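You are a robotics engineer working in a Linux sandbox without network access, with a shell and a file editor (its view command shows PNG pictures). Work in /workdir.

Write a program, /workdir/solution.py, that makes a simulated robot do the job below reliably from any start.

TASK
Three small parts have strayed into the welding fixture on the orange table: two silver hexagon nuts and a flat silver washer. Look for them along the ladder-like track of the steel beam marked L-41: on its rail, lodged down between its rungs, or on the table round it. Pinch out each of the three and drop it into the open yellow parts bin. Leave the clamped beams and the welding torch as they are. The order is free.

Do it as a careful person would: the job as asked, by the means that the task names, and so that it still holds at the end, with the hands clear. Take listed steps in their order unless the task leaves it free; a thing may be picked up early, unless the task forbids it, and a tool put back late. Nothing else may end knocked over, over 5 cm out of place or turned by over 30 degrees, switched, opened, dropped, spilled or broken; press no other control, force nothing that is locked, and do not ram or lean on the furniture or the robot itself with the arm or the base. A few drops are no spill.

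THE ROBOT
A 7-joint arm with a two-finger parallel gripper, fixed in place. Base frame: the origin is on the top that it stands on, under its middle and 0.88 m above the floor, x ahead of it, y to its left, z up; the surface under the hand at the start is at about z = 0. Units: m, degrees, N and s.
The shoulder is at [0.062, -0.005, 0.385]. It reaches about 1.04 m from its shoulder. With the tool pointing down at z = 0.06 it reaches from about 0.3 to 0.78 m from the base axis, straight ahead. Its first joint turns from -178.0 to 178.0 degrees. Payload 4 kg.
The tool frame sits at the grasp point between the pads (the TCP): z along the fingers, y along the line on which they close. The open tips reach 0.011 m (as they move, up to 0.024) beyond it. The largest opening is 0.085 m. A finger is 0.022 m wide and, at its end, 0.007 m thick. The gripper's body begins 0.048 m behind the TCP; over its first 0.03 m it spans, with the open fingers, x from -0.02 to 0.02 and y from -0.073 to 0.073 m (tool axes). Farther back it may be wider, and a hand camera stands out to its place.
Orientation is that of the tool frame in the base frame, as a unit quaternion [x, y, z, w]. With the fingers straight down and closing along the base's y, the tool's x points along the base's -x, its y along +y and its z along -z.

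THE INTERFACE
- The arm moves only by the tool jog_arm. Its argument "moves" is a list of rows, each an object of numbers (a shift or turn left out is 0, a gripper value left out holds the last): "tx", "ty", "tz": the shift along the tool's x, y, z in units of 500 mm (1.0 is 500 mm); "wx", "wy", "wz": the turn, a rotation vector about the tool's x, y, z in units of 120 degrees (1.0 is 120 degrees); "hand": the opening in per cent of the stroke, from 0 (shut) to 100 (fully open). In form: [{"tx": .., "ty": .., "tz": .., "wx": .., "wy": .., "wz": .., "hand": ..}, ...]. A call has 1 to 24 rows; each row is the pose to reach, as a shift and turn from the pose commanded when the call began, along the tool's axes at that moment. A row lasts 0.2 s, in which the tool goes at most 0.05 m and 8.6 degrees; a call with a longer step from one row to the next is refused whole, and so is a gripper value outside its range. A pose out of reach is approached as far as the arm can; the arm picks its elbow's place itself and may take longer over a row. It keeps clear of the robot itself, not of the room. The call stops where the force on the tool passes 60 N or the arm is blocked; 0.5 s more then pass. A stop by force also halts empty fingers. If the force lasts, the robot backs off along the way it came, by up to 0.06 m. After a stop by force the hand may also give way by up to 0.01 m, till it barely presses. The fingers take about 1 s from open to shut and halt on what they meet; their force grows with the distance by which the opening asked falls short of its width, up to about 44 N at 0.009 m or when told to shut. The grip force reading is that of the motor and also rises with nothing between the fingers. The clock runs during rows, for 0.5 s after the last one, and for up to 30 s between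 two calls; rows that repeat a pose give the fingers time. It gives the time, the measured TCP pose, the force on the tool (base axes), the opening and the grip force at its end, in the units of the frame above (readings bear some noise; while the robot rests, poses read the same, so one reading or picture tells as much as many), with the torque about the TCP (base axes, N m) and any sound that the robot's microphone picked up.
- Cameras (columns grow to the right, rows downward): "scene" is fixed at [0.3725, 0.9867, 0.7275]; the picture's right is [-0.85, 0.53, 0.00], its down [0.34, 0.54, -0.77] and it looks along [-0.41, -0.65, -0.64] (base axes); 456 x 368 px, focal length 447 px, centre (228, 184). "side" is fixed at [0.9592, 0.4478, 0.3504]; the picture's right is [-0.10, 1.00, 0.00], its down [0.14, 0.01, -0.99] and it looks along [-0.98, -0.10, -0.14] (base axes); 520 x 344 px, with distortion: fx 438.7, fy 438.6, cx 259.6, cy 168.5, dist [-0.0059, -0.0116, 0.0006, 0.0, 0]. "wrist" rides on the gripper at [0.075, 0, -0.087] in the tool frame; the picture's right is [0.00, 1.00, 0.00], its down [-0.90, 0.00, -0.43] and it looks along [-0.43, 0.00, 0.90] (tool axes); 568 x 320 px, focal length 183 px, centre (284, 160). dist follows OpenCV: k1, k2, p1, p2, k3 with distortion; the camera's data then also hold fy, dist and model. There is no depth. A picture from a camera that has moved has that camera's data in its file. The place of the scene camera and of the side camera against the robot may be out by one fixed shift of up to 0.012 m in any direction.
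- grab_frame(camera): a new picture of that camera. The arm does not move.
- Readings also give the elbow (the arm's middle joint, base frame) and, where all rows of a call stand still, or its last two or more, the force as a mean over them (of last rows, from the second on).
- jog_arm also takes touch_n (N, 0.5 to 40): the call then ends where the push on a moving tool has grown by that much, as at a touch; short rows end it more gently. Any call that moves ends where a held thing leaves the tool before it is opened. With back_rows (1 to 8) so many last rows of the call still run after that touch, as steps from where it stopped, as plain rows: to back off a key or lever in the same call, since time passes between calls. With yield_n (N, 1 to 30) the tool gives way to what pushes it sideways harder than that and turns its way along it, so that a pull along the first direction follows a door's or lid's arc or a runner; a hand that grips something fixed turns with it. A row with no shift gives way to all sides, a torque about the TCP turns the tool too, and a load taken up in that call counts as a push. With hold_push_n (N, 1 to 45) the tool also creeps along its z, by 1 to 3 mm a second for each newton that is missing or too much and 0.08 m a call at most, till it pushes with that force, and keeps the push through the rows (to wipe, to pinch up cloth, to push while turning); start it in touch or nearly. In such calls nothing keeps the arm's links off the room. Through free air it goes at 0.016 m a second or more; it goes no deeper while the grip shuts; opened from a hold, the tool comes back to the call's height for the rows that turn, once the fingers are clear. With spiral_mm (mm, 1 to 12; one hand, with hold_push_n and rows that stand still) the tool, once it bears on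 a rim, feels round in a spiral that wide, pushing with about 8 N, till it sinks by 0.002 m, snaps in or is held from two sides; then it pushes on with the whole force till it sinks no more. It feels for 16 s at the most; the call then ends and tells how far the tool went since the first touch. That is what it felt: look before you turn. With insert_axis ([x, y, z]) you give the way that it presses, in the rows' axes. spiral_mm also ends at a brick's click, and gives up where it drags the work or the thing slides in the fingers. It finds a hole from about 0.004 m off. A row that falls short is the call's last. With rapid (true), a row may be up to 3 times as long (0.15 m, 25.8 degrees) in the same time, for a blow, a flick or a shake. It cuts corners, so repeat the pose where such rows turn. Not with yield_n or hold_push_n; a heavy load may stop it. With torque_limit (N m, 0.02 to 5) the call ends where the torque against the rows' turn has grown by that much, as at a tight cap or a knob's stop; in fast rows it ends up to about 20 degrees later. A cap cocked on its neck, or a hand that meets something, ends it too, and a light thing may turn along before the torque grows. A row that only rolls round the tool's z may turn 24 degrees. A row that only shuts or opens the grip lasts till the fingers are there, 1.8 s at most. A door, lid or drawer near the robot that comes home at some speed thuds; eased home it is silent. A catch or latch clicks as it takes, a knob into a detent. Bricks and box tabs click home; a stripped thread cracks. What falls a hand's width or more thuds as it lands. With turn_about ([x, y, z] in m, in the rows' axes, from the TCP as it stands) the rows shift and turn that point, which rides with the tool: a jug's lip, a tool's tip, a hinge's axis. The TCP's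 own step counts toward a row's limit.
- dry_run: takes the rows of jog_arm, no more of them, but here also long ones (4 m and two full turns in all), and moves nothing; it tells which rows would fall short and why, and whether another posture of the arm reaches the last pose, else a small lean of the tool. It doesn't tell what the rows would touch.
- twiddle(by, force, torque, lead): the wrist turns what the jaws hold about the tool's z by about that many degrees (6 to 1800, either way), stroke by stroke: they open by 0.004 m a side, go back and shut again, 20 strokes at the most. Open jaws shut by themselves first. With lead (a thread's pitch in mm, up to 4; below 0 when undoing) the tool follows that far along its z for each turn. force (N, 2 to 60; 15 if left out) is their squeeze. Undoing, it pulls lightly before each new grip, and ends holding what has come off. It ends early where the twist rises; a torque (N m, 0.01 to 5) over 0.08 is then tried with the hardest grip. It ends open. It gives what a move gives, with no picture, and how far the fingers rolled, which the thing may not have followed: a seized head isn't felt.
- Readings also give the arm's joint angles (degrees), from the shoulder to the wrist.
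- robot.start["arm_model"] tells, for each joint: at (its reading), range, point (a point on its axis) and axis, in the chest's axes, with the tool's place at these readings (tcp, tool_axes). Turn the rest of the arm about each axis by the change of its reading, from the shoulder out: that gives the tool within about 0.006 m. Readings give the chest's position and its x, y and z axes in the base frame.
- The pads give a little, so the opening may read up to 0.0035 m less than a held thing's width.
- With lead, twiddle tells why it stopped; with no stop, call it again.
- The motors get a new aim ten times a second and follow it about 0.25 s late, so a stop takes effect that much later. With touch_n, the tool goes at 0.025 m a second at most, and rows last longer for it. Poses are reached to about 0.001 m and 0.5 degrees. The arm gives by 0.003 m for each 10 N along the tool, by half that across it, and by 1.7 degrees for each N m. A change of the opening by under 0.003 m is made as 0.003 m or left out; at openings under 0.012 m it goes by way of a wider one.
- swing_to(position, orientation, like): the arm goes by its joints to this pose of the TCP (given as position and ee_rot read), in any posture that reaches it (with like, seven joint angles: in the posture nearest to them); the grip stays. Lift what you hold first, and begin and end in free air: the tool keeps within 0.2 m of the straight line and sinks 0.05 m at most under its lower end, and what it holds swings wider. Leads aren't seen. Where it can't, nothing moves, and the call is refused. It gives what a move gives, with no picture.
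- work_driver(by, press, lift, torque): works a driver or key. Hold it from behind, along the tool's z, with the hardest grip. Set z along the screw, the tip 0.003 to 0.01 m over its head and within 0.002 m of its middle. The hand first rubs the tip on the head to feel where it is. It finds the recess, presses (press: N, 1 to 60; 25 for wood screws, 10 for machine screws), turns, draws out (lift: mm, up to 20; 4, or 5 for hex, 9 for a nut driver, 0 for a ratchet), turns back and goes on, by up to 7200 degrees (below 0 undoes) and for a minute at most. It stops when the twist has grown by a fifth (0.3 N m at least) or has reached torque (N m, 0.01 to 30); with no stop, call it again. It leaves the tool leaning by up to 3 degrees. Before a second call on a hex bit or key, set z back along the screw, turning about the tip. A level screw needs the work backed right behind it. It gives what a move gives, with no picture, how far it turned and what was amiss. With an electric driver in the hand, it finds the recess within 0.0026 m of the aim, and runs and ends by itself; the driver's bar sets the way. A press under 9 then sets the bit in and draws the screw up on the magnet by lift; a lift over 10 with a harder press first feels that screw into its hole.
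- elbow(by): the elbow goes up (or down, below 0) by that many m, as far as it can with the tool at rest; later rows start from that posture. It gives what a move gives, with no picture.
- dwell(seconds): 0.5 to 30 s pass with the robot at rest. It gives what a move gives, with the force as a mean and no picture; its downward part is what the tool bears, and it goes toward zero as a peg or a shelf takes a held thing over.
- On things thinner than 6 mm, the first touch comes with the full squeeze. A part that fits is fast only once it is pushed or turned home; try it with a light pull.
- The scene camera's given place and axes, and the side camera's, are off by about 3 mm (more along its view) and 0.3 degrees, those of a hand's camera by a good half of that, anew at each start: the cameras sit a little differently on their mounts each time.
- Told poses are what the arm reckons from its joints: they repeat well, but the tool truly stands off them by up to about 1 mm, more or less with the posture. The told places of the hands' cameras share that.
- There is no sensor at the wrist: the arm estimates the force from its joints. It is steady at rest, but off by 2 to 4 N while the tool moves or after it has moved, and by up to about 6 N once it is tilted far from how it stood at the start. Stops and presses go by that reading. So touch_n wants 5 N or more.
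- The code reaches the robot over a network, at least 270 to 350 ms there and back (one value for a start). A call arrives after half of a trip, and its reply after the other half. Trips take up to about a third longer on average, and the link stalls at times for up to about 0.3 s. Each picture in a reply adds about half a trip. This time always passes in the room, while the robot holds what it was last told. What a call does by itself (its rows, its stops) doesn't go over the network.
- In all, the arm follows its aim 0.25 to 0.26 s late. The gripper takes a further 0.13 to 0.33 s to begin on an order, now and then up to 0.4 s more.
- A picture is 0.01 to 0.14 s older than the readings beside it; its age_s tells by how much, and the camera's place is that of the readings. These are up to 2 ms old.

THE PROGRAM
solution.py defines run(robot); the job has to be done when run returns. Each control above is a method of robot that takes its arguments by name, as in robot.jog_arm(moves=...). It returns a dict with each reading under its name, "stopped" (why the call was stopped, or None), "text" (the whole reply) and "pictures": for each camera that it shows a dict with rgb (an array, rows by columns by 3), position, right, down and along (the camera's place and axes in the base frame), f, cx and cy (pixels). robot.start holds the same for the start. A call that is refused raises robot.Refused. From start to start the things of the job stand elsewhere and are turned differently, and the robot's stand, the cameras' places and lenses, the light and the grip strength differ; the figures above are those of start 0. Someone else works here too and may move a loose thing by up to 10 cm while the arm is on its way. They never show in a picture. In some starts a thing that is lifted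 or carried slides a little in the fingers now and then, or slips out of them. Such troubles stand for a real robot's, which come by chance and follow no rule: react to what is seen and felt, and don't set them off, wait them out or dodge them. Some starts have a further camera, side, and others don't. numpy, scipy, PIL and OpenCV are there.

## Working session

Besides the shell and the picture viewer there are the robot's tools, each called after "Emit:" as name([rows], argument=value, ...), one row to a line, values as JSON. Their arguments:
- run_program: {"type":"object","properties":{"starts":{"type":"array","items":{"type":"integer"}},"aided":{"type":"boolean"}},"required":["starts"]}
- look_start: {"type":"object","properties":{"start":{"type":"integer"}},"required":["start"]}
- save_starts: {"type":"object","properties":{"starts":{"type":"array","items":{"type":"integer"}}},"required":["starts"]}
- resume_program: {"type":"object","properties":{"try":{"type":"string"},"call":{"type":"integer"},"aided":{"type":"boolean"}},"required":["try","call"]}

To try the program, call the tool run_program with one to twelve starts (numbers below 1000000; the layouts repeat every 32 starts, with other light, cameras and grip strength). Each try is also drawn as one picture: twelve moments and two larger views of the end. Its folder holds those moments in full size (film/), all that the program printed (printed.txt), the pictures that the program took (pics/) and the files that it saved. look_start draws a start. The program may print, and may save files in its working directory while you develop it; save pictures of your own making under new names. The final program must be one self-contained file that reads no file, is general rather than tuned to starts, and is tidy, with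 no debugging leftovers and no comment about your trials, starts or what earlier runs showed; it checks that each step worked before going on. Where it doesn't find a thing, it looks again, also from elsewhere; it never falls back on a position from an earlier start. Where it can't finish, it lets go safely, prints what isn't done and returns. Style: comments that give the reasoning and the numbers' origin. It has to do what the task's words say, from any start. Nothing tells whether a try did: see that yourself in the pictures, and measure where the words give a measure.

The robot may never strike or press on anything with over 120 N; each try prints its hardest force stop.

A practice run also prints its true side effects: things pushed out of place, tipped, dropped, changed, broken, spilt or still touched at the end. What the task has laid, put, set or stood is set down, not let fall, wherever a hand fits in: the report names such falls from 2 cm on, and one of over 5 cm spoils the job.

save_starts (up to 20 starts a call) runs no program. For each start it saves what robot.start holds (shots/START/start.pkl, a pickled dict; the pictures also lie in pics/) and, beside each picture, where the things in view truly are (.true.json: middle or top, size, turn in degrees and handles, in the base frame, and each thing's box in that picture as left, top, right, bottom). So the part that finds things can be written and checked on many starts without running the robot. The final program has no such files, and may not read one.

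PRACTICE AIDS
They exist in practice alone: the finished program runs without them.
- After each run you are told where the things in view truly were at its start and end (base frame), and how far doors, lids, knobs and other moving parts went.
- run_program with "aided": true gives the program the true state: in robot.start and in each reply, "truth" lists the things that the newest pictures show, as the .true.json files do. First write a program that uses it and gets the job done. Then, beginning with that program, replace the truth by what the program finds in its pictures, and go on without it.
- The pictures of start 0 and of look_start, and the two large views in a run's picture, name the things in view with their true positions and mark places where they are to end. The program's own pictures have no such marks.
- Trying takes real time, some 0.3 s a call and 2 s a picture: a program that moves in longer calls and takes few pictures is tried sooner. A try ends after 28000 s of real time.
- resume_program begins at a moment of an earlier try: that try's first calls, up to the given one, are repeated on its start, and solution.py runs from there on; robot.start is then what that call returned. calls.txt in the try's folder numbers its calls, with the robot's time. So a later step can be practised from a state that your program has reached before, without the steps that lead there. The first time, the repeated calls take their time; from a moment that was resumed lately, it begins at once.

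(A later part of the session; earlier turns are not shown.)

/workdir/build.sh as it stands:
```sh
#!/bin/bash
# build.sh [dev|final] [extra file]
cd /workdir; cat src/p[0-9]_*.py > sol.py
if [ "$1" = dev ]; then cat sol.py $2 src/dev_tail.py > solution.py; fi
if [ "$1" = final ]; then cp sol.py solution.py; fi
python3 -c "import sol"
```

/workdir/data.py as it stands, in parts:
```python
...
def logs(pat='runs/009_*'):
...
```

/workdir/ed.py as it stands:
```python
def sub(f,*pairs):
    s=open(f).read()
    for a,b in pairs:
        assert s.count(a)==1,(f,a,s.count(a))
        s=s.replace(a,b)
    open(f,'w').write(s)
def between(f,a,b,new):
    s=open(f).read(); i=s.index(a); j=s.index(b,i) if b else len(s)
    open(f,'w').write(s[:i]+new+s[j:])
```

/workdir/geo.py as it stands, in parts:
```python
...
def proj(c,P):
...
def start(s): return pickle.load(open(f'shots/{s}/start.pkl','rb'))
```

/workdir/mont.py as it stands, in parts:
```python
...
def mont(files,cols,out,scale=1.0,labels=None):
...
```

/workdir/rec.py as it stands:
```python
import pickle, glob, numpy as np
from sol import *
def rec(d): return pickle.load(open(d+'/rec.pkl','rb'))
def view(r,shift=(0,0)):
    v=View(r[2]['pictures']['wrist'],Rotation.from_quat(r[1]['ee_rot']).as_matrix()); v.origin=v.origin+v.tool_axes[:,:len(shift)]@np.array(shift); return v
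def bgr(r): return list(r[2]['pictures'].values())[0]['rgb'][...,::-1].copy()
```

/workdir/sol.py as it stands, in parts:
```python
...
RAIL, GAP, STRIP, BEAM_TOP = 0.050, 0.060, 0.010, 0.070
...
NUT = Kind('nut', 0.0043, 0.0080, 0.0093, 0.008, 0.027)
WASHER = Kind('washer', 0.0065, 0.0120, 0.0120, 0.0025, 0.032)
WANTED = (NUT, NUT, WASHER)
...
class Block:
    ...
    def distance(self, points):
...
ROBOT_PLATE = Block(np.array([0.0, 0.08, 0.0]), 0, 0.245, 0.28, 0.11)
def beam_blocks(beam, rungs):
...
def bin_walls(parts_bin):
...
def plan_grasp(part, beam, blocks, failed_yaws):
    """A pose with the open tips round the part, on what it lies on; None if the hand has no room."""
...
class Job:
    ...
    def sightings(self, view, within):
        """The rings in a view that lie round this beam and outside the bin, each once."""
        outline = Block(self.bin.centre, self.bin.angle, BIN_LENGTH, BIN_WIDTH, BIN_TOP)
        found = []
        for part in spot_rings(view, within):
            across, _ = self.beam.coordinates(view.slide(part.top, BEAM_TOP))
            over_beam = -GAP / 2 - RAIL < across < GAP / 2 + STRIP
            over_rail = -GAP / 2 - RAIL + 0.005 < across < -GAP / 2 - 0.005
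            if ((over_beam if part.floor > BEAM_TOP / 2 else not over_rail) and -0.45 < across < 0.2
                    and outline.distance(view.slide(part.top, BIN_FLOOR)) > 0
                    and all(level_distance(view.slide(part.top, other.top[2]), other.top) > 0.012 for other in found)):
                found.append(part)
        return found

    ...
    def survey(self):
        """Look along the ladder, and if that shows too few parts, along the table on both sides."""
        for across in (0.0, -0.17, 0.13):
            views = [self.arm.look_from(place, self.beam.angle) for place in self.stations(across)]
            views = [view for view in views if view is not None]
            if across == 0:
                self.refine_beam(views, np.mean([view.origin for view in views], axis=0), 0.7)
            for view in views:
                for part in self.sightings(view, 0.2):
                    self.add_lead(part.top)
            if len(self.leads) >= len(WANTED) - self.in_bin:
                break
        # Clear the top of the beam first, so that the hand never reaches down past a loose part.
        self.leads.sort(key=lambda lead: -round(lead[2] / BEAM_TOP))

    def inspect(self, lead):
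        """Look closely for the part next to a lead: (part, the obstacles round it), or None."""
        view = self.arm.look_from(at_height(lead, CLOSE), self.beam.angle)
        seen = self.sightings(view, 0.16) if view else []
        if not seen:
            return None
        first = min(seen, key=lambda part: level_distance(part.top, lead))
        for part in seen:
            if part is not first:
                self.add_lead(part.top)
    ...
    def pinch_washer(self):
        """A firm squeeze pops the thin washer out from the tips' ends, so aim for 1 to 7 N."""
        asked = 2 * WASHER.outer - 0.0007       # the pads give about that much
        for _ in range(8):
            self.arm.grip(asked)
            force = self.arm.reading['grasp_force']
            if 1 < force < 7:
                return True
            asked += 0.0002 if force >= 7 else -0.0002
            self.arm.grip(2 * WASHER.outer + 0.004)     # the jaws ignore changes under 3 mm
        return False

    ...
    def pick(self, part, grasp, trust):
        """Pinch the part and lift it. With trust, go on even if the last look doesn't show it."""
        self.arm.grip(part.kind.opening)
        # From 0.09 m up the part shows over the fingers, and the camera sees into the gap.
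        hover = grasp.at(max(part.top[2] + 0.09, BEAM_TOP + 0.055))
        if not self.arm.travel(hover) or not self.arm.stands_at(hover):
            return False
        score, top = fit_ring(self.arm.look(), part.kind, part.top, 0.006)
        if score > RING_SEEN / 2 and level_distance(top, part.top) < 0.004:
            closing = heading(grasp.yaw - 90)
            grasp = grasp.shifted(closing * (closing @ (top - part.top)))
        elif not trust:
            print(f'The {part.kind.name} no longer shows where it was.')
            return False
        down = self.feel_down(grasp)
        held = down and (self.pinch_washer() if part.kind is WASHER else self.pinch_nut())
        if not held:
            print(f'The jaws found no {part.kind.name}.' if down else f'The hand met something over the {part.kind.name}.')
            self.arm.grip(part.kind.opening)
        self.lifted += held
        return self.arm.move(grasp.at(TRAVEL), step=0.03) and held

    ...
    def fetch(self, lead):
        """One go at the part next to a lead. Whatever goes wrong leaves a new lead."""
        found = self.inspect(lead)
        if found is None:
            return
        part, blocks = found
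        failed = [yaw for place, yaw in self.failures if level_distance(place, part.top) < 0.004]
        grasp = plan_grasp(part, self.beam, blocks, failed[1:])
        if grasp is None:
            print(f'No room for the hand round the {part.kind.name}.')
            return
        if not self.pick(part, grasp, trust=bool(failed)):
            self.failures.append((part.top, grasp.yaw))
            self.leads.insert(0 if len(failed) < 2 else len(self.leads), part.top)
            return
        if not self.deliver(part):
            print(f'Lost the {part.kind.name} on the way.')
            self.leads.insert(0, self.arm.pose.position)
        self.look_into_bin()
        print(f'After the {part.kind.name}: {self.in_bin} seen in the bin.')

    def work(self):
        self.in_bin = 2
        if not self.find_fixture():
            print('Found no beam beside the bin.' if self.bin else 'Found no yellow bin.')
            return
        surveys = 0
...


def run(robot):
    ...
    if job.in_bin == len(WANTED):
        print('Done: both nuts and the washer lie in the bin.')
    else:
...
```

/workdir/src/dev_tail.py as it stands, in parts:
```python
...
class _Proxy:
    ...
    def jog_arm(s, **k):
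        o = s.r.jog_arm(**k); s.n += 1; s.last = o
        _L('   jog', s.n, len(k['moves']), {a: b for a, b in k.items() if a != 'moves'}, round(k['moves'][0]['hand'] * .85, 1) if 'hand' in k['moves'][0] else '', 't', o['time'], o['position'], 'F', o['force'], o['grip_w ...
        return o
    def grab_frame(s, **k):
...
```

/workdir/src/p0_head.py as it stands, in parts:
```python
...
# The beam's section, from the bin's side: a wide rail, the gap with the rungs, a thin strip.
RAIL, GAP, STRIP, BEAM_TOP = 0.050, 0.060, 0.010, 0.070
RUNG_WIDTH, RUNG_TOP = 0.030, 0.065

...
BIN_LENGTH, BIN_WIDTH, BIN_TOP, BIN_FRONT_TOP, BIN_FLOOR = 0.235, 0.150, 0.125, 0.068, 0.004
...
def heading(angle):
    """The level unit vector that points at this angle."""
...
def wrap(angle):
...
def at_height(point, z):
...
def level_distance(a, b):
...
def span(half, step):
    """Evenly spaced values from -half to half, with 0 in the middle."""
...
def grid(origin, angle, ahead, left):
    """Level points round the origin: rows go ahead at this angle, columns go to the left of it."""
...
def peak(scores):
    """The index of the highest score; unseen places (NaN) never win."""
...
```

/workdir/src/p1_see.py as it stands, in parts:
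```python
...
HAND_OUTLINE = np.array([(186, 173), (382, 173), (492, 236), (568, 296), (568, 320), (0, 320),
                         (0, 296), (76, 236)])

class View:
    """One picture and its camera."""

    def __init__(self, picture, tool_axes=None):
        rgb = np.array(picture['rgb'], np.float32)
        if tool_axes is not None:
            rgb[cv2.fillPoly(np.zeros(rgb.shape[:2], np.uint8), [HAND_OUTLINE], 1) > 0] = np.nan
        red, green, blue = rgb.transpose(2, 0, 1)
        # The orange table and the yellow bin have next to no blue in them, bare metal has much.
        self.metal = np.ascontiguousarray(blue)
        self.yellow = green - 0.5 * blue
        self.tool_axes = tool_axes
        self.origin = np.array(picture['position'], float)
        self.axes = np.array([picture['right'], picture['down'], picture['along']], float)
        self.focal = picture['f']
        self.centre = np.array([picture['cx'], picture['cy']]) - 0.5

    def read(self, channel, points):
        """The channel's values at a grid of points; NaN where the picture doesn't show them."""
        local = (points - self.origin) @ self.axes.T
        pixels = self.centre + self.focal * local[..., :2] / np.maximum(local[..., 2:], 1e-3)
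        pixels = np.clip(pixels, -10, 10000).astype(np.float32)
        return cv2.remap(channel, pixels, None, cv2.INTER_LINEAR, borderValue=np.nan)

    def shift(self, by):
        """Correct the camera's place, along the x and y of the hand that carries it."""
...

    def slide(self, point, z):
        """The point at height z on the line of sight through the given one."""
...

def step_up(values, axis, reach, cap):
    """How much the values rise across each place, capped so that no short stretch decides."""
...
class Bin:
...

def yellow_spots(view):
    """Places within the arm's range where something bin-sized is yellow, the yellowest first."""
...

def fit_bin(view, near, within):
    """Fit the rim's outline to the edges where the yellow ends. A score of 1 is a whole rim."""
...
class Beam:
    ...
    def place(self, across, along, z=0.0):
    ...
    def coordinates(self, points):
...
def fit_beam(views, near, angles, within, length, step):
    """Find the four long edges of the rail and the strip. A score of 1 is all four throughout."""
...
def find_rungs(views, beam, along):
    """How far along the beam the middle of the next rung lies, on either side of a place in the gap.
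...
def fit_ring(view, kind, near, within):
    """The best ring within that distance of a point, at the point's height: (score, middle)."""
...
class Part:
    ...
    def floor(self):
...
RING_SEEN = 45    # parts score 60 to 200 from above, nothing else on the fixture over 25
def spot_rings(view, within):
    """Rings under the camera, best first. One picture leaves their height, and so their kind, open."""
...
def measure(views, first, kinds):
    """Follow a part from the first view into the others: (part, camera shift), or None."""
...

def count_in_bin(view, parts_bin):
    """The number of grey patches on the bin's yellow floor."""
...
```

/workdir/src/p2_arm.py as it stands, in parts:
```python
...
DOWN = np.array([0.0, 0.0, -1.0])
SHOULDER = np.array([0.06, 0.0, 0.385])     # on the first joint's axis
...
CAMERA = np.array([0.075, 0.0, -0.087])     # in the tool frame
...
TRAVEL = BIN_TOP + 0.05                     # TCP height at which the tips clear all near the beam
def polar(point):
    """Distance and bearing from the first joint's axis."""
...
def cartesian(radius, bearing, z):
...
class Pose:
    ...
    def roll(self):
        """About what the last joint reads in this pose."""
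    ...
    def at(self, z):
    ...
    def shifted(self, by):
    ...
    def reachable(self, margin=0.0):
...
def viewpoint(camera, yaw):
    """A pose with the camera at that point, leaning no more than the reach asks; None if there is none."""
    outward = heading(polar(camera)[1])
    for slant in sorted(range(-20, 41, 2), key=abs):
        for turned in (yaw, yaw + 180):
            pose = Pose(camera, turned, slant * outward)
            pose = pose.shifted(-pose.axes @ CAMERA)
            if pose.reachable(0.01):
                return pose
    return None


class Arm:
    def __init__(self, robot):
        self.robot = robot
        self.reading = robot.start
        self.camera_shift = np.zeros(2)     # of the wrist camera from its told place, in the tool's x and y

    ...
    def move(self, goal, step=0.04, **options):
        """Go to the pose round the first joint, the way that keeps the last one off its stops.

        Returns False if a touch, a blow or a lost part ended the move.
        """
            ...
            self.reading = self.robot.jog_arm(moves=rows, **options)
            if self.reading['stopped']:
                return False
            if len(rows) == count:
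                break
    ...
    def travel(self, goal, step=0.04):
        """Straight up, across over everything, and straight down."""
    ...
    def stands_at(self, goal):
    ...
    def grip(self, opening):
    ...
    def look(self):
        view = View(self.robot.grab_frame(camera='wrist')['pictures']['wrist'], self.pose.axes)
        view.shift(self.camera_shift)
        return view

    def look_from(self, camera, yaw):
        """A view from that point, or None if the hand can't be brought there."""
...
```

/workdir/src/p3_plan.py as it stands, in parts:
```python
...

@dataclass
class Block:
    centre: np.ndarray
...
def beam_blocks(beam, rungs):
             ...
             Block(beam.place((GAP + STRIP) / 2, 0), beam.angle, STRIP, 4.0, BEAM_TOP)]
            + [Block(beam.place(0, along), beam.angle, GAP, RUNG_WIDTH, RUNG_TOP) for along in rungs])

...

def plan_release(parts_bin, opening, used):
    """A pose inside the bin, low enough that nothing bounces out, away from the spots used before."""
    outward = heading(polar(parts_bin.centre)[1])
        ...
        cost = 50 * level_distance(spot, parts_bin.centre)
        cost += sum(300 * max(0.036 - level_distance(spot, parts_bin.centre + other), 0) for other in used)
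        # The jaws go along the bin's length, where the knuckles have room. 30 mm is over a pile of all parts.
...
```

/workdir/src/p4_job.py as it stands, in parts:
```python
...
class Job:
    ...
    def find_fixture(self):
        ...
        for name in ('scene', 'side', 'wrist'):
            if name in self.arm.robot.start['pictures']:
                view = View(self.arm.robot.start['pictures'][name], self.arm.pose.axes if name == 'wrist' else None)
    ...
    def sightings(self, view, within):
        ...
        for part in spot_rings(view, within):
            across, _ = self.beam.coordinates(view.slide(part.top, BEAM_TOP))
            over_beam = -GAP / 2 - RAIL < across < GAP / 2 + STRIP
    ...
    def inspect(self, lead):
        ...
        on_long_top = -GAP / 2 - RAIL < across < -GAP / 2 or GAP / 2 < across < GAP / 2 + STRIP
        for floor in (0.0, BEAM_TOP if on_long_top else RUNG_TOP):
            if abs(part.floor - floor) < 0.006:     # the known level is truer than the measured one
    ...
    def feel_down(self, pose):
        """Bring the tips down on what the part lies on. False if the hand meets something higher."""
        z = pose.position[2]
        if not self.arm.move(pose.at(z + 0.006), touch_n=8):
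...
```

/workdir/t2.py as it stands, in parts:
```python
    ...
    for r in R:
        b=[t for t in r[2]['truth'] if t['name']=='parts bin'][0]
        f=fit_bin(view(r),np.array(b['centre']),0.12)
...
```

View /workdir/my/b.png

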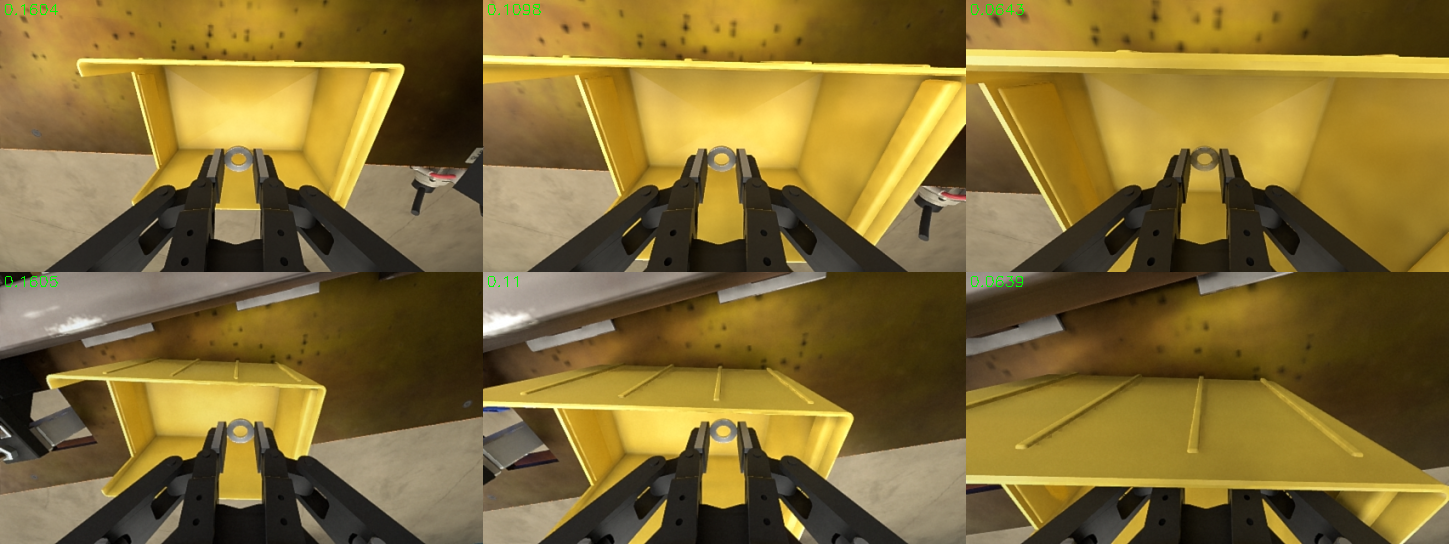

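```bash
cd /workdir && python3 - <<'E'
from ed import *
sub('src/p0_head.py',("""RAIL, GAP, STRIP, BEAM_TOP = 0.050, 0.060, 0.010, 0.070
RUNG_WIDTH, RUNG_TOP = 0.030, 0.065""","""RAIL, GAP, STRIP, RUNG, BEAM_TOP = 0.050, 0.060, 0.010, 0.030, 0.070"""))
for f in ('src/p1_see.py','src/p3_plan.py','src/p4_job.py'):
    s=open(f).read().replace('RUNG_WIDTH','RUNG').replace('RUNG_TOP','BEAM_TOP'); open(f,'w').write(s)
between('src/p1_see.py','class View:','    def read(','''class View:
    """One picture and its camera. For the wrist camera, also the tool's axes and the camera's shift."""

    def __init__(self, picture, tool_axes=None, shift=None):
        rgb = np.array(picture['rgb'], np.float32)
        if tool_axes is not None:
            rgb[cv2.fillPoly(np.zeros(rgb.shape[:2], np.uint8), [HAND_OUTLINE], 1) > 0] = np.nan
        _, green, blue = rgb.transpose(2, 0, 1)
        # The orange table and the yellow bin have little blue in them, bare metal has much.
        self.metal = np.ascontiguousarray(blue)
        self.yellow = green - 0.5 * blue
        self.tool_axes, self.shift = tool_axes, shift
        self.told = np.array(picture['position'], float)
        self.axes = np.array([picture['right'], picture['down'], picture['along']], float)
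        self.focal = picture['f']
        self.centre = np.array([picture['cx'], picture['cy']]) - 0.5

    @property
    def origin(self):
        """All wrist views share one shift, so measuring it puts the earlier ones right as well."""
        return self.told if self.shift is None else self.told + self.tool_axes[:, :2] @ self.shift

''')
between('src/p1_see.py','    def shift(self','    def slide','')
between('src/p1_see.py','def fit_bin','@dataclass\nclass Beam','''def fit_bin(views, near, within, angles):
    """Fit the bin's outline to the edges where the yellow ends. A score of 1 is the whole outline."""
    step = 0.0025
    half = (round(BIN_LENGTH / 2 / step), round(BIN_WIDTH / 2 / step))
    # The four walls: the grid's axis across each, its side of the middle, and its height.
    walls = ((0, -1, BIN_FRONT_TOP), (0, 1, BIN_TOP), (1, -1, BIN_TOP), (1, 1, BIN_TOP))
    offsets = span(within + BIN_LENGTH / 2 + 2 * step, step)
    middles = np.meshgrid(offsets, offsets, indexing='ij')
    allowed = np.hypot(*middles) <= within
    best = Bin(np.array(near), 0.0, -np.inf)
    for angle in angles:
        points = grid(at_height(near, 0), angle, offsets, offsets)
        score = 0
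        for view in views:
            planes = {z: view.read(view.yellow, points + [0, 0, z]) for z in (0, BIN_FRONT_TOP, BIN_TOP)}
            for axis, side, top in walls:
                rim, foot = (np.roll(ndimage.uniform_filter1d(-side * step_up(planes[z], axis, 1, 25),
                                                              2 * half[1 - axis], 1 - axis), -side * half[axis], axis)
                             for z in (top, 0))
                # A camera outside a wall sees the yellow end at its foot, and its rim only faintly.
                camera = (view.origin - near) @ heading(angle + 90 * axis)
                outside = side * (camera - middles[axis]) > half[axis] * step
                score = score + np.where(outside, (rim + foot) / 2, rim) / (4 * len(views))
        index = peak(np.where(allowed, score, np.nan))
        if score[index] > best.score:
            best = Bin(points[index], float(angle), float(score[index]))
    return best


''')
between('src/p1_see.py','def count_in_bin',None,'''def parts_in_bin(view, parts_bin):
    """Where grey patches lie on the bin's yellow floor. Parts that touch make one patch."""
    step = 0.001
    points = grid(at_height(parts_bin.centre, BIN_FLOOR + 0.004), parts_bin.angle,
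                  span(BIN_LENGTH / 2 - 0.008, step), span(BIN_WIDTH / 2 - 0.006, step))
    yellow, blue = view.read(view.yellow, points), view.read(view.metal, points)
    # Blue over green is about 0.5 on the bin and about 1 on steel, lit or shaded.
    grey = np.nan_to_num(blue / (yellow + 0.5 * blue + 1)) > 0.8
    labels, count = ndimage.label(ndimage.binary_closing(grey, iterations=2))
    patches = [points[labels == label] for label in range(1, count + 1)]
    return [patch.mean(axis=0) for patch in patches if len(patch) > 40]     # a nut on its side is 130 mm2

''')
sub('src/p2_arm.py',("""        view = View(self.robot.grab_frame(camera='wrist')['pictures']['wrist'], self.pose.axes)
        view.shift(self.camera_shift)
        return view
""","""        return View(self.robot.grab_frame(camera='wrist')['pictures']['wrist'], self.pose.axes, self.camera_shift)
"""),("""    for slant in sorted(range(-20, 41, 2), key=abs):
        for turned in (yaw, yaw + 180):
            pose = Pose(camera, turned, slant * outward)
            pose = pose.shifted(-pose.axes @ CAMERA)
            if pose.reachable(0.01):
                return pose
""","""    choices = [(slant, turn) for slant in range(-20, 41, 2) for turn in (0, -30, 30, 180)]
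    for slant, turn in sorted(choices, key=lambda choice: abs(choice[0]) + abs(choice[1]) / 6):
        pose = Pose(camera, yaw + turn, slant * outward)
        pose = pose.shifted(-pose.axes @ CAMERA)
        if pose.reachable(0.01):
            return pose
"""),("leaning no more than the reach asks","leaning or turning only as the reach asks"))
sub('src/p3_plan.py',("level_distance(spot, parts_bin.centre + other), 0) for other in used)","level_distance(spot, other), 0) for other in contents)"),("def plan_release(parts_bin, opening, used)","def plan_release(parts_bin, opening, contents)"),("away from the spots used before","and off the parts already there"),("sum(300 * max(0.036","sum(400 * max(0.036"))
E
./build.sh; cat > e_bin.py <<'E'
from rec import *; from data import logs
import collections
out=collections.defaultdict(list)
def ev(key,vs,b,angles,within):
    f=fit_bin(vs,np.array(b['centre'])+[0.04,-0.03,0],within,angles(b['yaw']+90))
    out[key].append(f'{f.score:.2f}/{level_distance(f.centre,b["centre"])*1000:.0f}/{wrap(f.angle-90-b["yaw"]):.0f}')
near=lambda a:a+1+span(18,3); allA=lambda a:range(0,360,3)
for s,L in logs():
    V={n:(View(o['pictures'][c],np.eye(3)),[t for t in o['truth'] if t['name']=='parts bin']) for n,c,o in L if c=='wrist'}
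    ev('high',[V['high'][0]],V['high'][1][0],allA,0.1)
    ev('high+bin',[V['high'][0],V['bin'][0]],V['bin'][1][0],allA,0.1)
    ev('carry',[V['washer_bin'][0]],V['washer_bin'][1][0],near,0.13)
for d in glob.glob('runs/01[01]_*'):
    for r in rec(d):
        if 'deliver' in r[0] and r[1]['position'][2]>0.1:
            ev('deliver',[view(r)],[t for t in r[2]['truth'] if t['name']=='parts bin'][0],near,0.13)
for k in out: print(k,' '.join(out[k]))
E
python3 e_bin.py
```

```text
Traceback (most recent call last):
  File "/workdir/e_bin.py", line 16, in <module>
    ev('deliver',[view(r)],[t for t in r[2]['truth'] if t['name']=='parts bin'][0],near,0.13)
                  ~~~~^^^
  File "/workdir/rec.py", line 5, in view
    v=View(r[2]['pictures']['wrist'],Rotation.from_quat(r[1]['ee_rot']).as_matrix()); v.origin=v.origin+v.tool_axes[:,:len(shift)]@np.array(shift); return v
                                                                                      ^^^^^^^^
AttributeError: property 'origin' of 'View' object has no setter
```

```bash
cd /workdir && cat > rec.py <<'E'
import pickle, glob, numpy as np
from sol import *
def rec(d): return pickle.load(open(d+'/rec.pkl','rb'))
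def view(r,shift=(0,0)): return View(r[2]['pictures']['wrist'],Rotation.from_quat(r[1]['ee_rot']).as_matrix(),np.array(shift,float))
def bgr(r): return list(r[2]['pictures'].values())[0]['rgb'][...,::-1].copy()
E
time python3 e_bin.py
```

```text
high 0.82/3/0 0.83/3/-1 0.84/1/0 0.79/2/1 0.84/2/0 0.82/2/-1 0.72/1/0 0.89/5/-1 0.71/4/0 0.86/3/1 0.88/3/-1 0.70/2/0
high+bin 0.76/3/0 0.44/49/-1 0.79/1/0 0.73/2/1 0.79/1/0 0.75/2/-1 0.68/1/0 0.82/2/-1 0.72/4/0 0.81/3/1 0.77/2/-1 0.76/2/1
carry 0.53/2/1 0.43/3/1 0.45/2/-2 0.52/2/1 0.54/2/1 0.45/3/1 0.40/1/1 0.56/2/1 0.53/2/-2 0.45/2/1 0.57/1/1 0.49/2/1
deliver 0.60/3/1 0.65/3/1 0.45/5/1 0.50/0/1 0.29/6/4 0.28/6/4 0.25/6/4 0.20/7/1 0.57/3/1 0.54/3/1 0.53/3/1 0.51/3/1 0.42/3/1 0.59/5/1 0.55/5/1 0.57/5/1 0.43/6/1 0.43/2/-2 0.58/3/1 0.63/2/1 0.52/34/-2
real	0m22.248s
user	0m22.338s
sys	0m0.104s
```

```bash
cd /workdir && cat > t2.py <<'E'
from rec import *; from mont import mont; import geo
def draw(r,B,col,im):
    p=r[2]['pictures']['wrist']; a,l=heading(B.angle)*BIN_LENGTH/2,heading(B.angle+90)*BIN_WIDTH/2; c=at_height(B.centre,0); T=np.array([0,0,BIN_TOP]); F=np.array([0,0,BIN_FRONT_TOP])
    for s in ((c-a+l+T,c+a+l+T),(c+a+l+T,c+a-l+T),(c+a-l+T,c-a-l+T),(c-a+l+F,c-a-l+F),(c-a+l,c+a+l),(c-a-l,c+a-l),(c+a+l,c+a-l),(c-a+l,c-a-l)):
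        u=geo.proj(p,np.array(s)); cv2.line(im,tuple(np.int32(u[0]*1.5)),tuple(np.int32(u[1]*1.5)),col,1)
if __name__=='__main__':
  ims=[]
  for d,k in (('runs/010_start12',11),('runs/011_start4',-5)):
    r=rec(d)[k]; b=[t for t in r[2]['truth'] if t['name']=='parts bin'][0]
    im=cv2.resize(bgr(r),None,fx=1.5,fy=1.5); draw(r,Bin(np.array(b['centre']),b['yaw']+90,1),(255,0,0),im); ims.append(im)
  mont(ims,2,'my/c.png')
E
python3 t2.py
```

```text
(no output)
```

View /workdir/my/c.png

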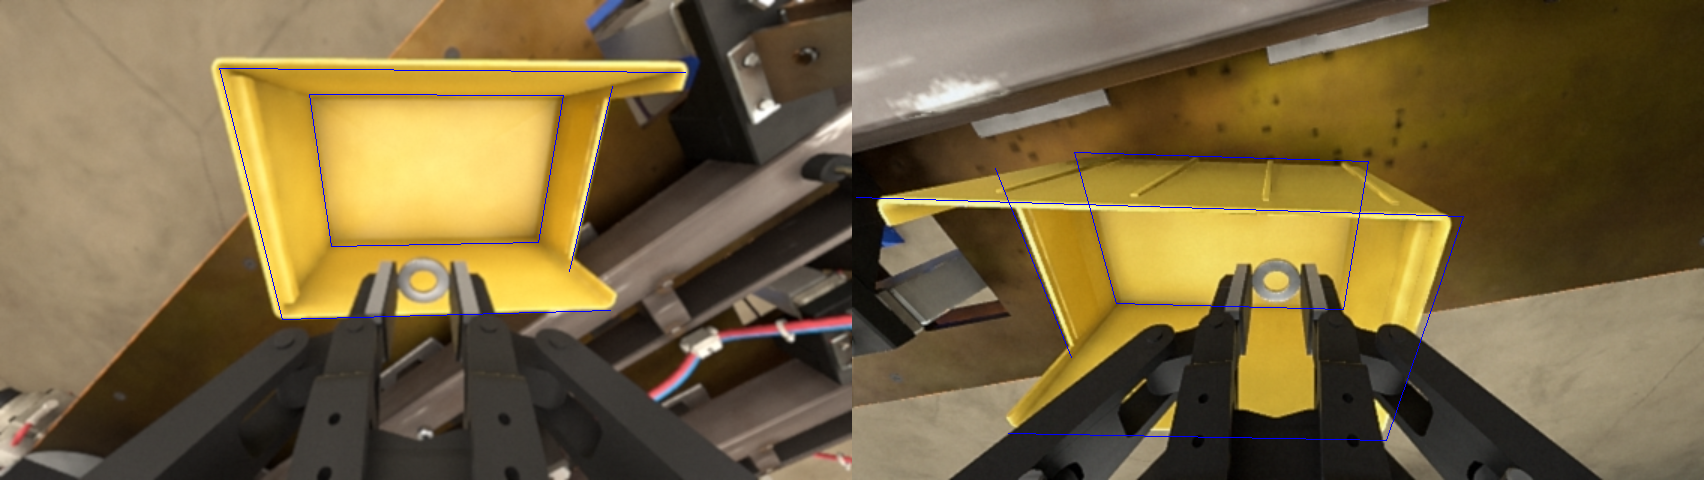

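```bash
cd /workdir && python3 - <<'E'
import json,glob,collections
S=collections.defaultdict(list)
for s in range(40):
    seen=set()
    for f in glob.glob(f'shots/{s}/pics/*.true.json'):
        for t in json.load(open(f))['things']:
            if 'size' in t and (t['name'],tuple(t['size'])) not in seen:
                seen.add((t['name'],tuple(t['size']))); S[t['name']].append(tuple(t['size']))
for k in S: print(k,collections.Counter(S[k]))
E
```

```text
nut Counter({(0.019, 0.016, 0.008): 40})
parts bin Counter({(0.15, 0.235, 0.125): 40})
washer Counter({(0.024, 0.024, 0.003): 40})
steel beam workpiece Counter({(1.83, 0.12, 0.05): 31})
welding torch Counter({(0.19, 0.033, 0.31): 2})
```

```bash
cd /workdir && grep -h "^measure" runs/011_start4/log.txt | cut -c1-120; python3 - <<'E'
from ed import *
sub('src/p1_see.py',("self.told + self.tool_axes[:, :2] @ self.shift","self.told + self.tool_axes @ self.shift"),
("""                rim, foot = (np.roll(ndimage.uniform_filter1d(-side * step_up(planes[z], axis, 1, 25),
                                                              2 * half[1 - axis], 1 - axis), -side * half[axis], axis)
                             for z in (top, 0))
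""","""                rim, foot = wall_edge(planes[top], axis, side), wall_edge(planes[0], axis, side)
"""),
("np.where(outside, (rim + foot) / 2, rim)","np.where(outside, np.maximum(rim, foot), rim)"),
("""    best = Bin(np.array(near), 0.0, -np.inf)
""","""
    def wall_edge(plane, axis, side):
        # Two widths of step, so that a wall a few millimetres off still counts for half.
        fall = -side * (step_up(plane, axis, 1, 25) + step_up(plane, axis, 3, 25)) / 2
        return np.roll(ndimage.uniform_filter1d(fall, 2 * half[1 - axis], 1 - axis), -side * half[axis], axis)

    best = Bin(np.array(near), 0.0, -np.inf)
"""),("within + BIN_LENGTH / 2 + 2 * step","within + BIN_LENGTH / 2 + 4 * step"))
sub('rec.py',("shift=(0,0)","shift=(0,0,0)"))
E
./build.sh; time python3 e_bin.py
```

```text
measure [{'kind': 'washer', 'top': [0.1916, 0.2647, 0.0678], 'score': 118.416}, [0.0017, 0.0011]] 0.1s
high 0.96/3/0 0.94/1/-1 0.95/3/0 0.95/2/1 0.97/1/0 0.95/3/-1 0.72/3/-180 0.97/2/-1 0.84/4/0 0.98/3/1 0.97/2/-1 0.84/4/0
high+bin 0.83/3/0 0.52/27/-178 0.83/2/0 0.82/2/1 0.85/1/0 0.82/3/-1 0.67/3/0 0.86/2/-1 0.79/3/0 0.87/3/1 0.83/1/-1 0.80/4/1
carry 0.51/2/1 0.48/3/1 0.47/2/-2 0.53/4/1 0.51/2/1 0.46/3/1 0.39/1/1 0.48/2/1 0.49/2/-2 0.50/3/1 0.55/1/1 0.54/1/1
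deliver 0.57/5/1 0.61/3/1 0.54/1/1 0.53/0/1 0.43/4/1 0.41/4/1 0.37/4/1 0.34/8/4 0.54/1/1 0.53/1/1 0.52/1/1 0.49/1/1 0.44/1/1 0.62/5/1 0.60/5/1 0.60/5/1 0.49/6/1 0.57/7/-2 0.56/1/1 0.59/2/1 0.58/1/1
real	0m25.889s
user	0m26.012s
sys	0m0.072s
```

```bash
cd /workdir && python3 - <<'E'
from ed import *
sub('src/p2_arm.py',("""np.zeros(2)     # of the wrist camera from its told place, in the tool's x and y""","""np.zeros(3)     # of the wrist camera from its told place, in the tool frame"""),
("class Arm:\n",'''class Slipped(Exception):
    """The held part has left the fingers."""


class Arm:
'''),
("Returns False if a touch, a blow or a lost part ended the move.","Returns False if a touch or a blow ended the move."),
("""            if self.reading['stopped']:
                return False
""","""            if 'left the tool' in (self.reading['stopped'] or ''):
                raise Slipped
            if self.reading['stopped']:
                return False
"""))
sub('src/dev_tail.py',("count_in_bin","parts_in_bin"))
E
cat > src/p4_job.py <<'E'

# ---------------------------------------------------------------------------------------------
# The job.
# ---------------------------------------------------------------------------------------------

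# Least scores that count as found. From above, the bin scores 0.7 to 1 and the beam 0.4 to 0.8;
# with the hand over it, half of the bin's outline is hidden.
BIN_SEEN, BIN_HALF_SEEN, BEAM_SEEN = 0.55, 0.3, 0.25
OVERVIEW, OVER_BIN, SURVEY, CLOSE = 0.50, 0.37, 0.33, 0.27      # heights of the camera
ANY_ANGLE = range(0, 360, 3)


class Job:
    def __init__(self, robot):
        self.arm = Arm(robot)
        self.bin = self.beam = None
        self.first_views = []     # of the ladder, before anything was touched
        self.calibrated = False
        self.leads = []           # places at which to look for a part, in turn
        self.failures = []        # (place, yaw) of the grasps that came to nothing
        self.taken_from = None    # the grasp of the part in the hand
        self.contents = []        # places of the parts seen in the bin
        self.released = 0

    # -- Finding ------------------------------------------------------------------------------

    def find_fixture(self):
        """Find the bin, and the beam beside it. The start's pictures only tell which way to look."""
        pictures, tool_axes = self.arm.robot.start['pictures'], self.arm.pose.axes
        spots = [yellowest_spot(View(pictures[name], tool_axes if name == 'wrist' else None))
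                 for name in ('scene', 'side', 'wrist') if name in pictures]
        for spot in spots:
            radius, bearing = polar(spot)
            views = []
            for turn in (-10, -28, 8, -46):
                aim = min(bearing + turn, 100)      # beyond that the arm nears its mast
                view = self.arm.look_from(cartesian(np.clip(radius, 0.45, 0.6), aim, OVERVIEW), aim - 90)
                if view is None:
                    continue
                views.append(view)
                if self.bin is None:
                    found = fit_bin([view], spot, 0.3, range(0, 360, 4))
                    self.bin = found if found.score > BIN_SEEN else None
                if self.bin is not None and self.beam is None:
                    # The other beam lies over 0.5 m from the bin.
                    found = fit_beam([view], self.bin.centre, np.arange(0, 360, 1.5), 0.38, 0.6, 0.002)
                    self.beam = found if found.score > BEAM_SEEN else None
                if self.beam is not None and self.look_into_bin(views[:2]):
                    return True
        return False

    def look_into_bin(self, earlier=None):
        """Find the bin anew from above, wherever it has been pushed, and see what lies in it.

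        One view can mistake the low front for the back; with earlier ones from elsewhere it can't.
        """
        for height in (OVER_BIN, OVERVIEW, OVER_BIN):
            yaw = min((self.bin.angle + 90, self.bin.angle - 90), key=lambda yaw: abs(wrap(yaw - self.arm.pose.yaw)))
            view = self.arm.look_from(at_height(self.bin.centre, height) + 0.015 * heading(yaw), yaw)
            if view is None:
                continue
            angles = self.bin.angle + span(30, 3)
            found = fit_bin([view], self.bin.centre, 0.2, np.r_[angles, angles + 180] if earlier else angles)
            if found.score > BIN_SEEN:
                moved = level_distance(found.centre, self.bin.centre)
                self.bin = found
                if earlier:
                    both = fit_bin([view] + earlier, found.centre, 0.04, np.r_[angles, angles + 180])
                    self.bin = fit_bin([view], found.centre, 0.04, both.angle + span(6, 1.5))
                if moved < 0.04:        # else the walls hid part of the floor
                    self.contents = parts_in_bin(view, self.bin)
                    return True
        return False

    def refine_beam(self, views, near, length):
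        _, along = self.beam.coordinates(near)
        found = fit_beam(views, self.beam.place(0, along), self.beam.angle + span(1.5, 0.25), 0.012, length, 0.0005)
        if found.score > BEAM_SEEN:
            self.beam = found

    def sightings(self, view, within):
        """The rings in a view that lie round this beam and outside the bin, each once."""
        outline = Block(self.bin.centre, self.bin.angle, BIN_LENGTH, BIN_WIDTH, BIN_TOP)
        found = []
        for part in spot_rings(view, within):
            across, _ = self.beam.coordinates(view.slide(part.top, BEAM_TOP))
            over_beam = -GAP / 2 - RAIL < across < GAP / 2 + STRIP
            over_rail = -GAP / 2 - RAIL + 0.005 < across < -GAP / 2 - 0.005
            if ((over_beam if part.floor > BEAM_TOP / 2 else not over_rail) and -0.45 < across < 0.2
                    and outline.distance(view.slide(part.top, BIN_FLOOR)) > 0
                    and all(level_distance(view.slide(part.top, other.top[2]), other.top) > 0.012 for other in found)):
                found.append(part)
        return found

    def add_lead(self, place):
        if all(level_distance(place, lead) > 0.025 for lead in self.leads):
            self.leads.append(place)

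    def survey(self):
        """Look along the ladder, and if that shows too few parts, along the table on both sides."""
        for across in (0.0, -0.17, 0.13):
            _, nearest = self.beam.coordinates(SHOULDER)
            way = np.sign(self.beam.coordinates(self.bin.centre)[1] - nearest)
            # Over the stretch that the arm reaches, and so close together that no rung hides a part from all.
            places = [self.beam.place(across, nearest + way * along, SURVEY) for along in np.arange(0.67, 0.2, -0.15)]
            views = [view for view in (self.arm.look_from(place, self.beam.angle) for place in places) if view]
            if not self.first_views:
                self.first_views = views
                self.refine_beam(views, np.mean(places, axis=0), 0.7)
            for view in views:
                for part in self.sightings(view, 0.2):
                    self.add_lead(part.top)
            if len(self.leads) >= max(len(WANTED) - max(self.released, len(self.contents)), 1):
                break
        # Clear the top of the beam first, so that the hand never reaches down past a loose part.
        self.leads.sort(key=lambda lead: (-round(lead[2] / BEAM_TOP), level_distance(lead, self.arm.pose.position)))

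    def inspect(self, lead):
        """Look closely for the part next to a lead: (part, the obstacles round it), or None."""
        view = self.arm.look_from(at_height(lead, CLOSE), self.beam.angle)
        seen = self.sightings(view, 0.16) if view else []
        if not seen:
            return None
        first = min(seen, key=lambda part: level_distance(part.top, lead))
        for part in seen:
            if part is not first:
                self.add_lead(part.top)
        # Two more views from along the beam, where the rails hide nothing, give the height. Until
        # the camera's true place on the hand is known, one more is taken with the hand turned round.
        above = at_height(first.top, CLOSE)
        looks = [(above + way * 0.045 * heading(self.beam.angle + 90), self.beam.angle) for way in (-1, 1)]
        if not self.calibrated:
            looks.append((above, polar(above)[1] - np.copysign(95, self.arm.pose.roll)))
        views = [view] + [other for other in (self.arm.look_from(*look) for look in looks) if other]
        measured = measure(views, first.top, (NUT, WASHER))
        if measured is None:
            return None
        part, shift = measured
        self.leads = [lead for lead in self.leads if level_distance(lead, part.top) > 0.025]

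        # Parts lie on the table, on the beam or on the fixture's low plates. The first two levels
        # are known, and what the measured height is off by is the camera's shift along the tool.
        rise = min((part.floor - level for level in (0.0, BEAM_TOP)), key=abs)
        rise = rise if abs(rise) < (0.003 if self.calibrated else 0.008) else 0.0
        part.top[2] -= rise
        if not self.calibrated and len(views) == 4:
            self.calibrated = True
            self.arm.camera_shift += [*shift, rise]
            self.refine_beam(self.first_views, np.mean([view.origin for view in self.first_views], axis=0), 0.7)

        rungs = []
        if abs(self.beam.coordinates(part.top)[0]) < GAP / 2 and part.floor < BEAM_TOP - 0.01:
            self.refine_beam(views, part.top, 0.3)
            rungs = find_rungs(views, self.beam, self.beam.coordinates(part.top)[1])
        return part, beam_blocks(self.beam, rungs) + bin_walls(self.bin) + [ROBOT_PLATE]

    # -- Handling -----------------------------------------------------------------------------

    def feel_down(self, pose):
        """Bring the tips down on the level of the pose. False if the hand meets something higher."""
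        z = pose.position[2]
        if self.arm.move(pose.at(z + 0.006), touch_n=8) and self.arm.move(pose.at(z - 0.005), step=0.001, touch_n=5):
            # No touch: the tips have passed by a narrow support, which they must not grip.
            self.arm.move(pose.at(z + 0.001))
        return self.arm.pose.position[2] < z + 0.005

    def pinch_washer(self):
        """A firm squeeze pops the thin washer out from the tips' ends, so aim for 1 to 7 N."""
        asked = 2 * WASHER.outer - 0.0007       # the pads give about that much
        for _ in range(8):
            self.arm.grip(asked)
            force = self.arm.reading['grasp_force']
            if 1 < force < 7:
                return True
            asked += 0.0002 if force >= 7 else -0.0002
            if asked < 2 * WASHER.outer - 0.0016:
                break
            self.arm.grip(2 * WASHER.outer + 0.004)     # the jaws ignore changes under 3 mm
        return False

    def holds_nut(self):
        return 0.005 < self.arm.opening < 2 * NUT.outer + 0.003

    def pick(self, part, grasp, trust):
        """Pinch the part and lift it. With trust, go on even if the last look doesn't show it."""
        self.arm.grip(part.kind.opening)
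        # From 0.09 m up the part shows over the fingers, and the camera sees into the gap.
        hover = grasp.at(max(part.top[2] + 0.09, BEAM_TOP + 0.055))
        if not self.arm.travel(hover) or not self.arm.stands_at(hover):
            print(f"The hand didn't get over the {part.kind.name}.")
            return False
        score, top = fit_ring(self.arm.look(), part.kind, part.top, 0.006)
        if score > RING_SEEN / 2 and level_distance(top, part.top) < 0.004:
            closing = heading(grasp.yaw - 90)
            grasp = grasp.shifted(closing * (closing @ (top - part.top)))
        elif not trust:
            print(f'The {part.kind.name} no longer shows where it was.')
            return False
        held = False
        if not self.feel_down(grasp):
            print(f'The hand met something on its way down to the {part.kind.name}.')
        else:
            if part.kind is WASHER:
                held = self.pinch_washer()
            else:
                self.arm.grip(0)
                held = self.holds_nut()
            if not held:
                print(f'The jaws found no {part.kind.name}.')
                self.arm.grip(part.kind.opening)
        self.taken_from = grasp if held else None
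        self.arm.move(grasp.at(TRAVEL), step=0.03)
        return held

    def bin_has_stayed(self):
        """Check from just over the bin, which is loose, that it stands where it did; else find it anew."""
        found = fit_bin([self.arm.look()], self.bin.centre, 0.13, self.bin.angle + span(21, 3))
        if found.score < BIN_HALF_SEEN:
            self.look_into_bin()
            return False
        if level_distance(found.centre, self.bin.centre) < 0.012 and abs(found.angle - self.bin.angle) < 7:
            return True
        self.contents = [place + found.centre - self.bin.centre for place in self.contents]
        self.bin = found
        return False

    def deliver(self, part):
        """Take the held part into the bin and let it go. False if the hand found no way in."""
        for _ in range(6):
            release = plan_release(self.bin, part.kind.opening, self.contents)
            if release is None:
                return False
            # Look before the tips pass the rim, and again once they are just under it.
            inside = release.at(max(release.position[2], BIN_TOP + 0.01))
            if not (self.arm.travel(release.at(TRAVEL), step=0.03) and self.bin_has_stayed()
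                    and self.arm.move(inside, touch_n=6) and self.bin_has_stayed()):
                continue
            if not self.arm.move(release, touch_n=6):
                self.look_into_bin()
                continue
            if part.kind is not WASHER and not self.holds_nut():
                raise Slipped
            self.let_go(part.kind.opening)
            self.released += 1
            return True
        return False

    def let_go(self, opening):
        self.arm.grip(opening)
        self.taken_from = None
        self.arm.move(self.arm.pose.at(TRAVEL))

    def put_back(self):
        """Set the held part down where it came from."""
        self.arm.travel(self.taken_from.at(TRAVEL))
        self.arm.move(self.taken_from.shifted(-0.001 * DOWN), touch_n=6)
        self.let_go(self.arm.opening + 0.008)

    def fetch(self, lead):
        """One go at the part next to a lead. Whatever goes wrong leaves a new lead."""
        found = self.inspect(lead)
        if found is None:
            return
        part, blocks = found
        failed = [yaw for place, yaw in self.failures if level_distance(place, part.top) < 0.004]
        grasp = plan_grasp(part, self.beam, blocks, failed[1:])
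        if grasp is None:
            print(f'The hand has no room round the {part.kind.name}.')
            return
        try:
            if not self.pick(part, grasp, trust=bool(failed)):
                self.failures.append((part.top, grasp.yaw))
                if len(failed) < 5:
                    self.leads.insert(0 if len(failed) < 2 else len(self.leads), part.top)
                return
            if not self.deliver(part):
                print(f'Found no way into the bin with the {part.kind.name}.')
                self.put_back()
        except Slipped:
            print(f'The {part.kind.name} slipped out of the fingers.')
            self.taken_from = None
            self.leads.insert(0, self.arm.pose.position)
        self.look_into_bin()

    def work(self):
        """Returns whether all parts are in the bin."""
        if not self.find_fixture():
            print('Found no beam beside the bin.' if self.bin else 'Found no yellow bin.')
            return False
        surveys = 0
        for _ in range(24):
            if self.leads:
                self.fetch(self.leads.pop(0))
            elif len(self.contents) >= len(WANTED):
                return True
            elif surveys < 4:
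                surveys += 1
                self.survey()
                # Parts that touch in the bin look like one. Then it counts that none is left outside.
                if not self.leads and self.released >= len(WANTED):
                    return True
        return False


def run(robot):
    job = Job(robot)
    done = False
    try:
        done = job.work()
    except robot.Refused as refusal:
        print(f'The robot refused a call: {refusal}')
    if done:
        print('Done: both nuts and the washer lie in the bin.')
    else:
        print(f'Not done: {len(job.contents)} of the {len(WANTED)} parts were seen in the bin, '
              f'{job.released} let go in it.')
E
python3 - <<'E'
from ed import *
between('/workdir/src/p1_see.py','def yellow_spots','def fit_bin','''def yellowest_spot(view):
    """Where, within the arm's range, something of the bin's size is yellowest."""
    step = 0.01
    points = grid((0, 0, 0.7 * BIN_TOP), 0, span(1.0, step), span(1.0, step))
    yellow = np.nan_to_num(view.read(view.yellow - 0.5 * view.metal, points))
    yellow = ndimage.uniform_filter(yellow, round(0.12 / step))
    radius = np.linalg.norm(points[..., :2], axis=-1)
    return points[peak(np.where((radius > 0.25) & (radius < 0.95), yellow, np.nan))]


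''')
E
./build.sh dev
cat > sm.py <<'E'
import sys,glob,re
for d in sorted(glob.glob(f'runs/{sys.argv[1]}_*'),key=lambda d:int(d.split('start')[1])):
    L=open(d+'/log.txt').read().split('\n'); out=[]
    for l in L:
        m=re.search(r"'score': ([-\d.]+)",l)
        if l.startswith('fit_bin'): out.append('B%02.0f'%(100*float(m[1])))
        if l.startswith('fit_beam'): out.append('b%02.0f'%(100*float(m[1])))
        if l.startswith('find_rungs'): out.append(l.split(' ',1)[1].rsplit(' ',1)[0])
        if l.startswith('measure'): out.append('M'+(m[1].split('.')[0] if m else 'None'))
        if l.startswith('parts_in_bin'): out.append('n%d'%(l.count('[')-1))
        if l.startswith('plan_grasp') and "'lean': [0.0, 0.0, 0.0]" not in l: out.append('LEAN' if 'lean' in l else 'NOPLAN')
        if 'left the tool' in l or 'thud' in l: out.append('LOST')
        if 'Traceback' in l: out.append('CRASH')
    print(d.split('start')[1],' '.join(out))
E
```

```text
(no output)
```

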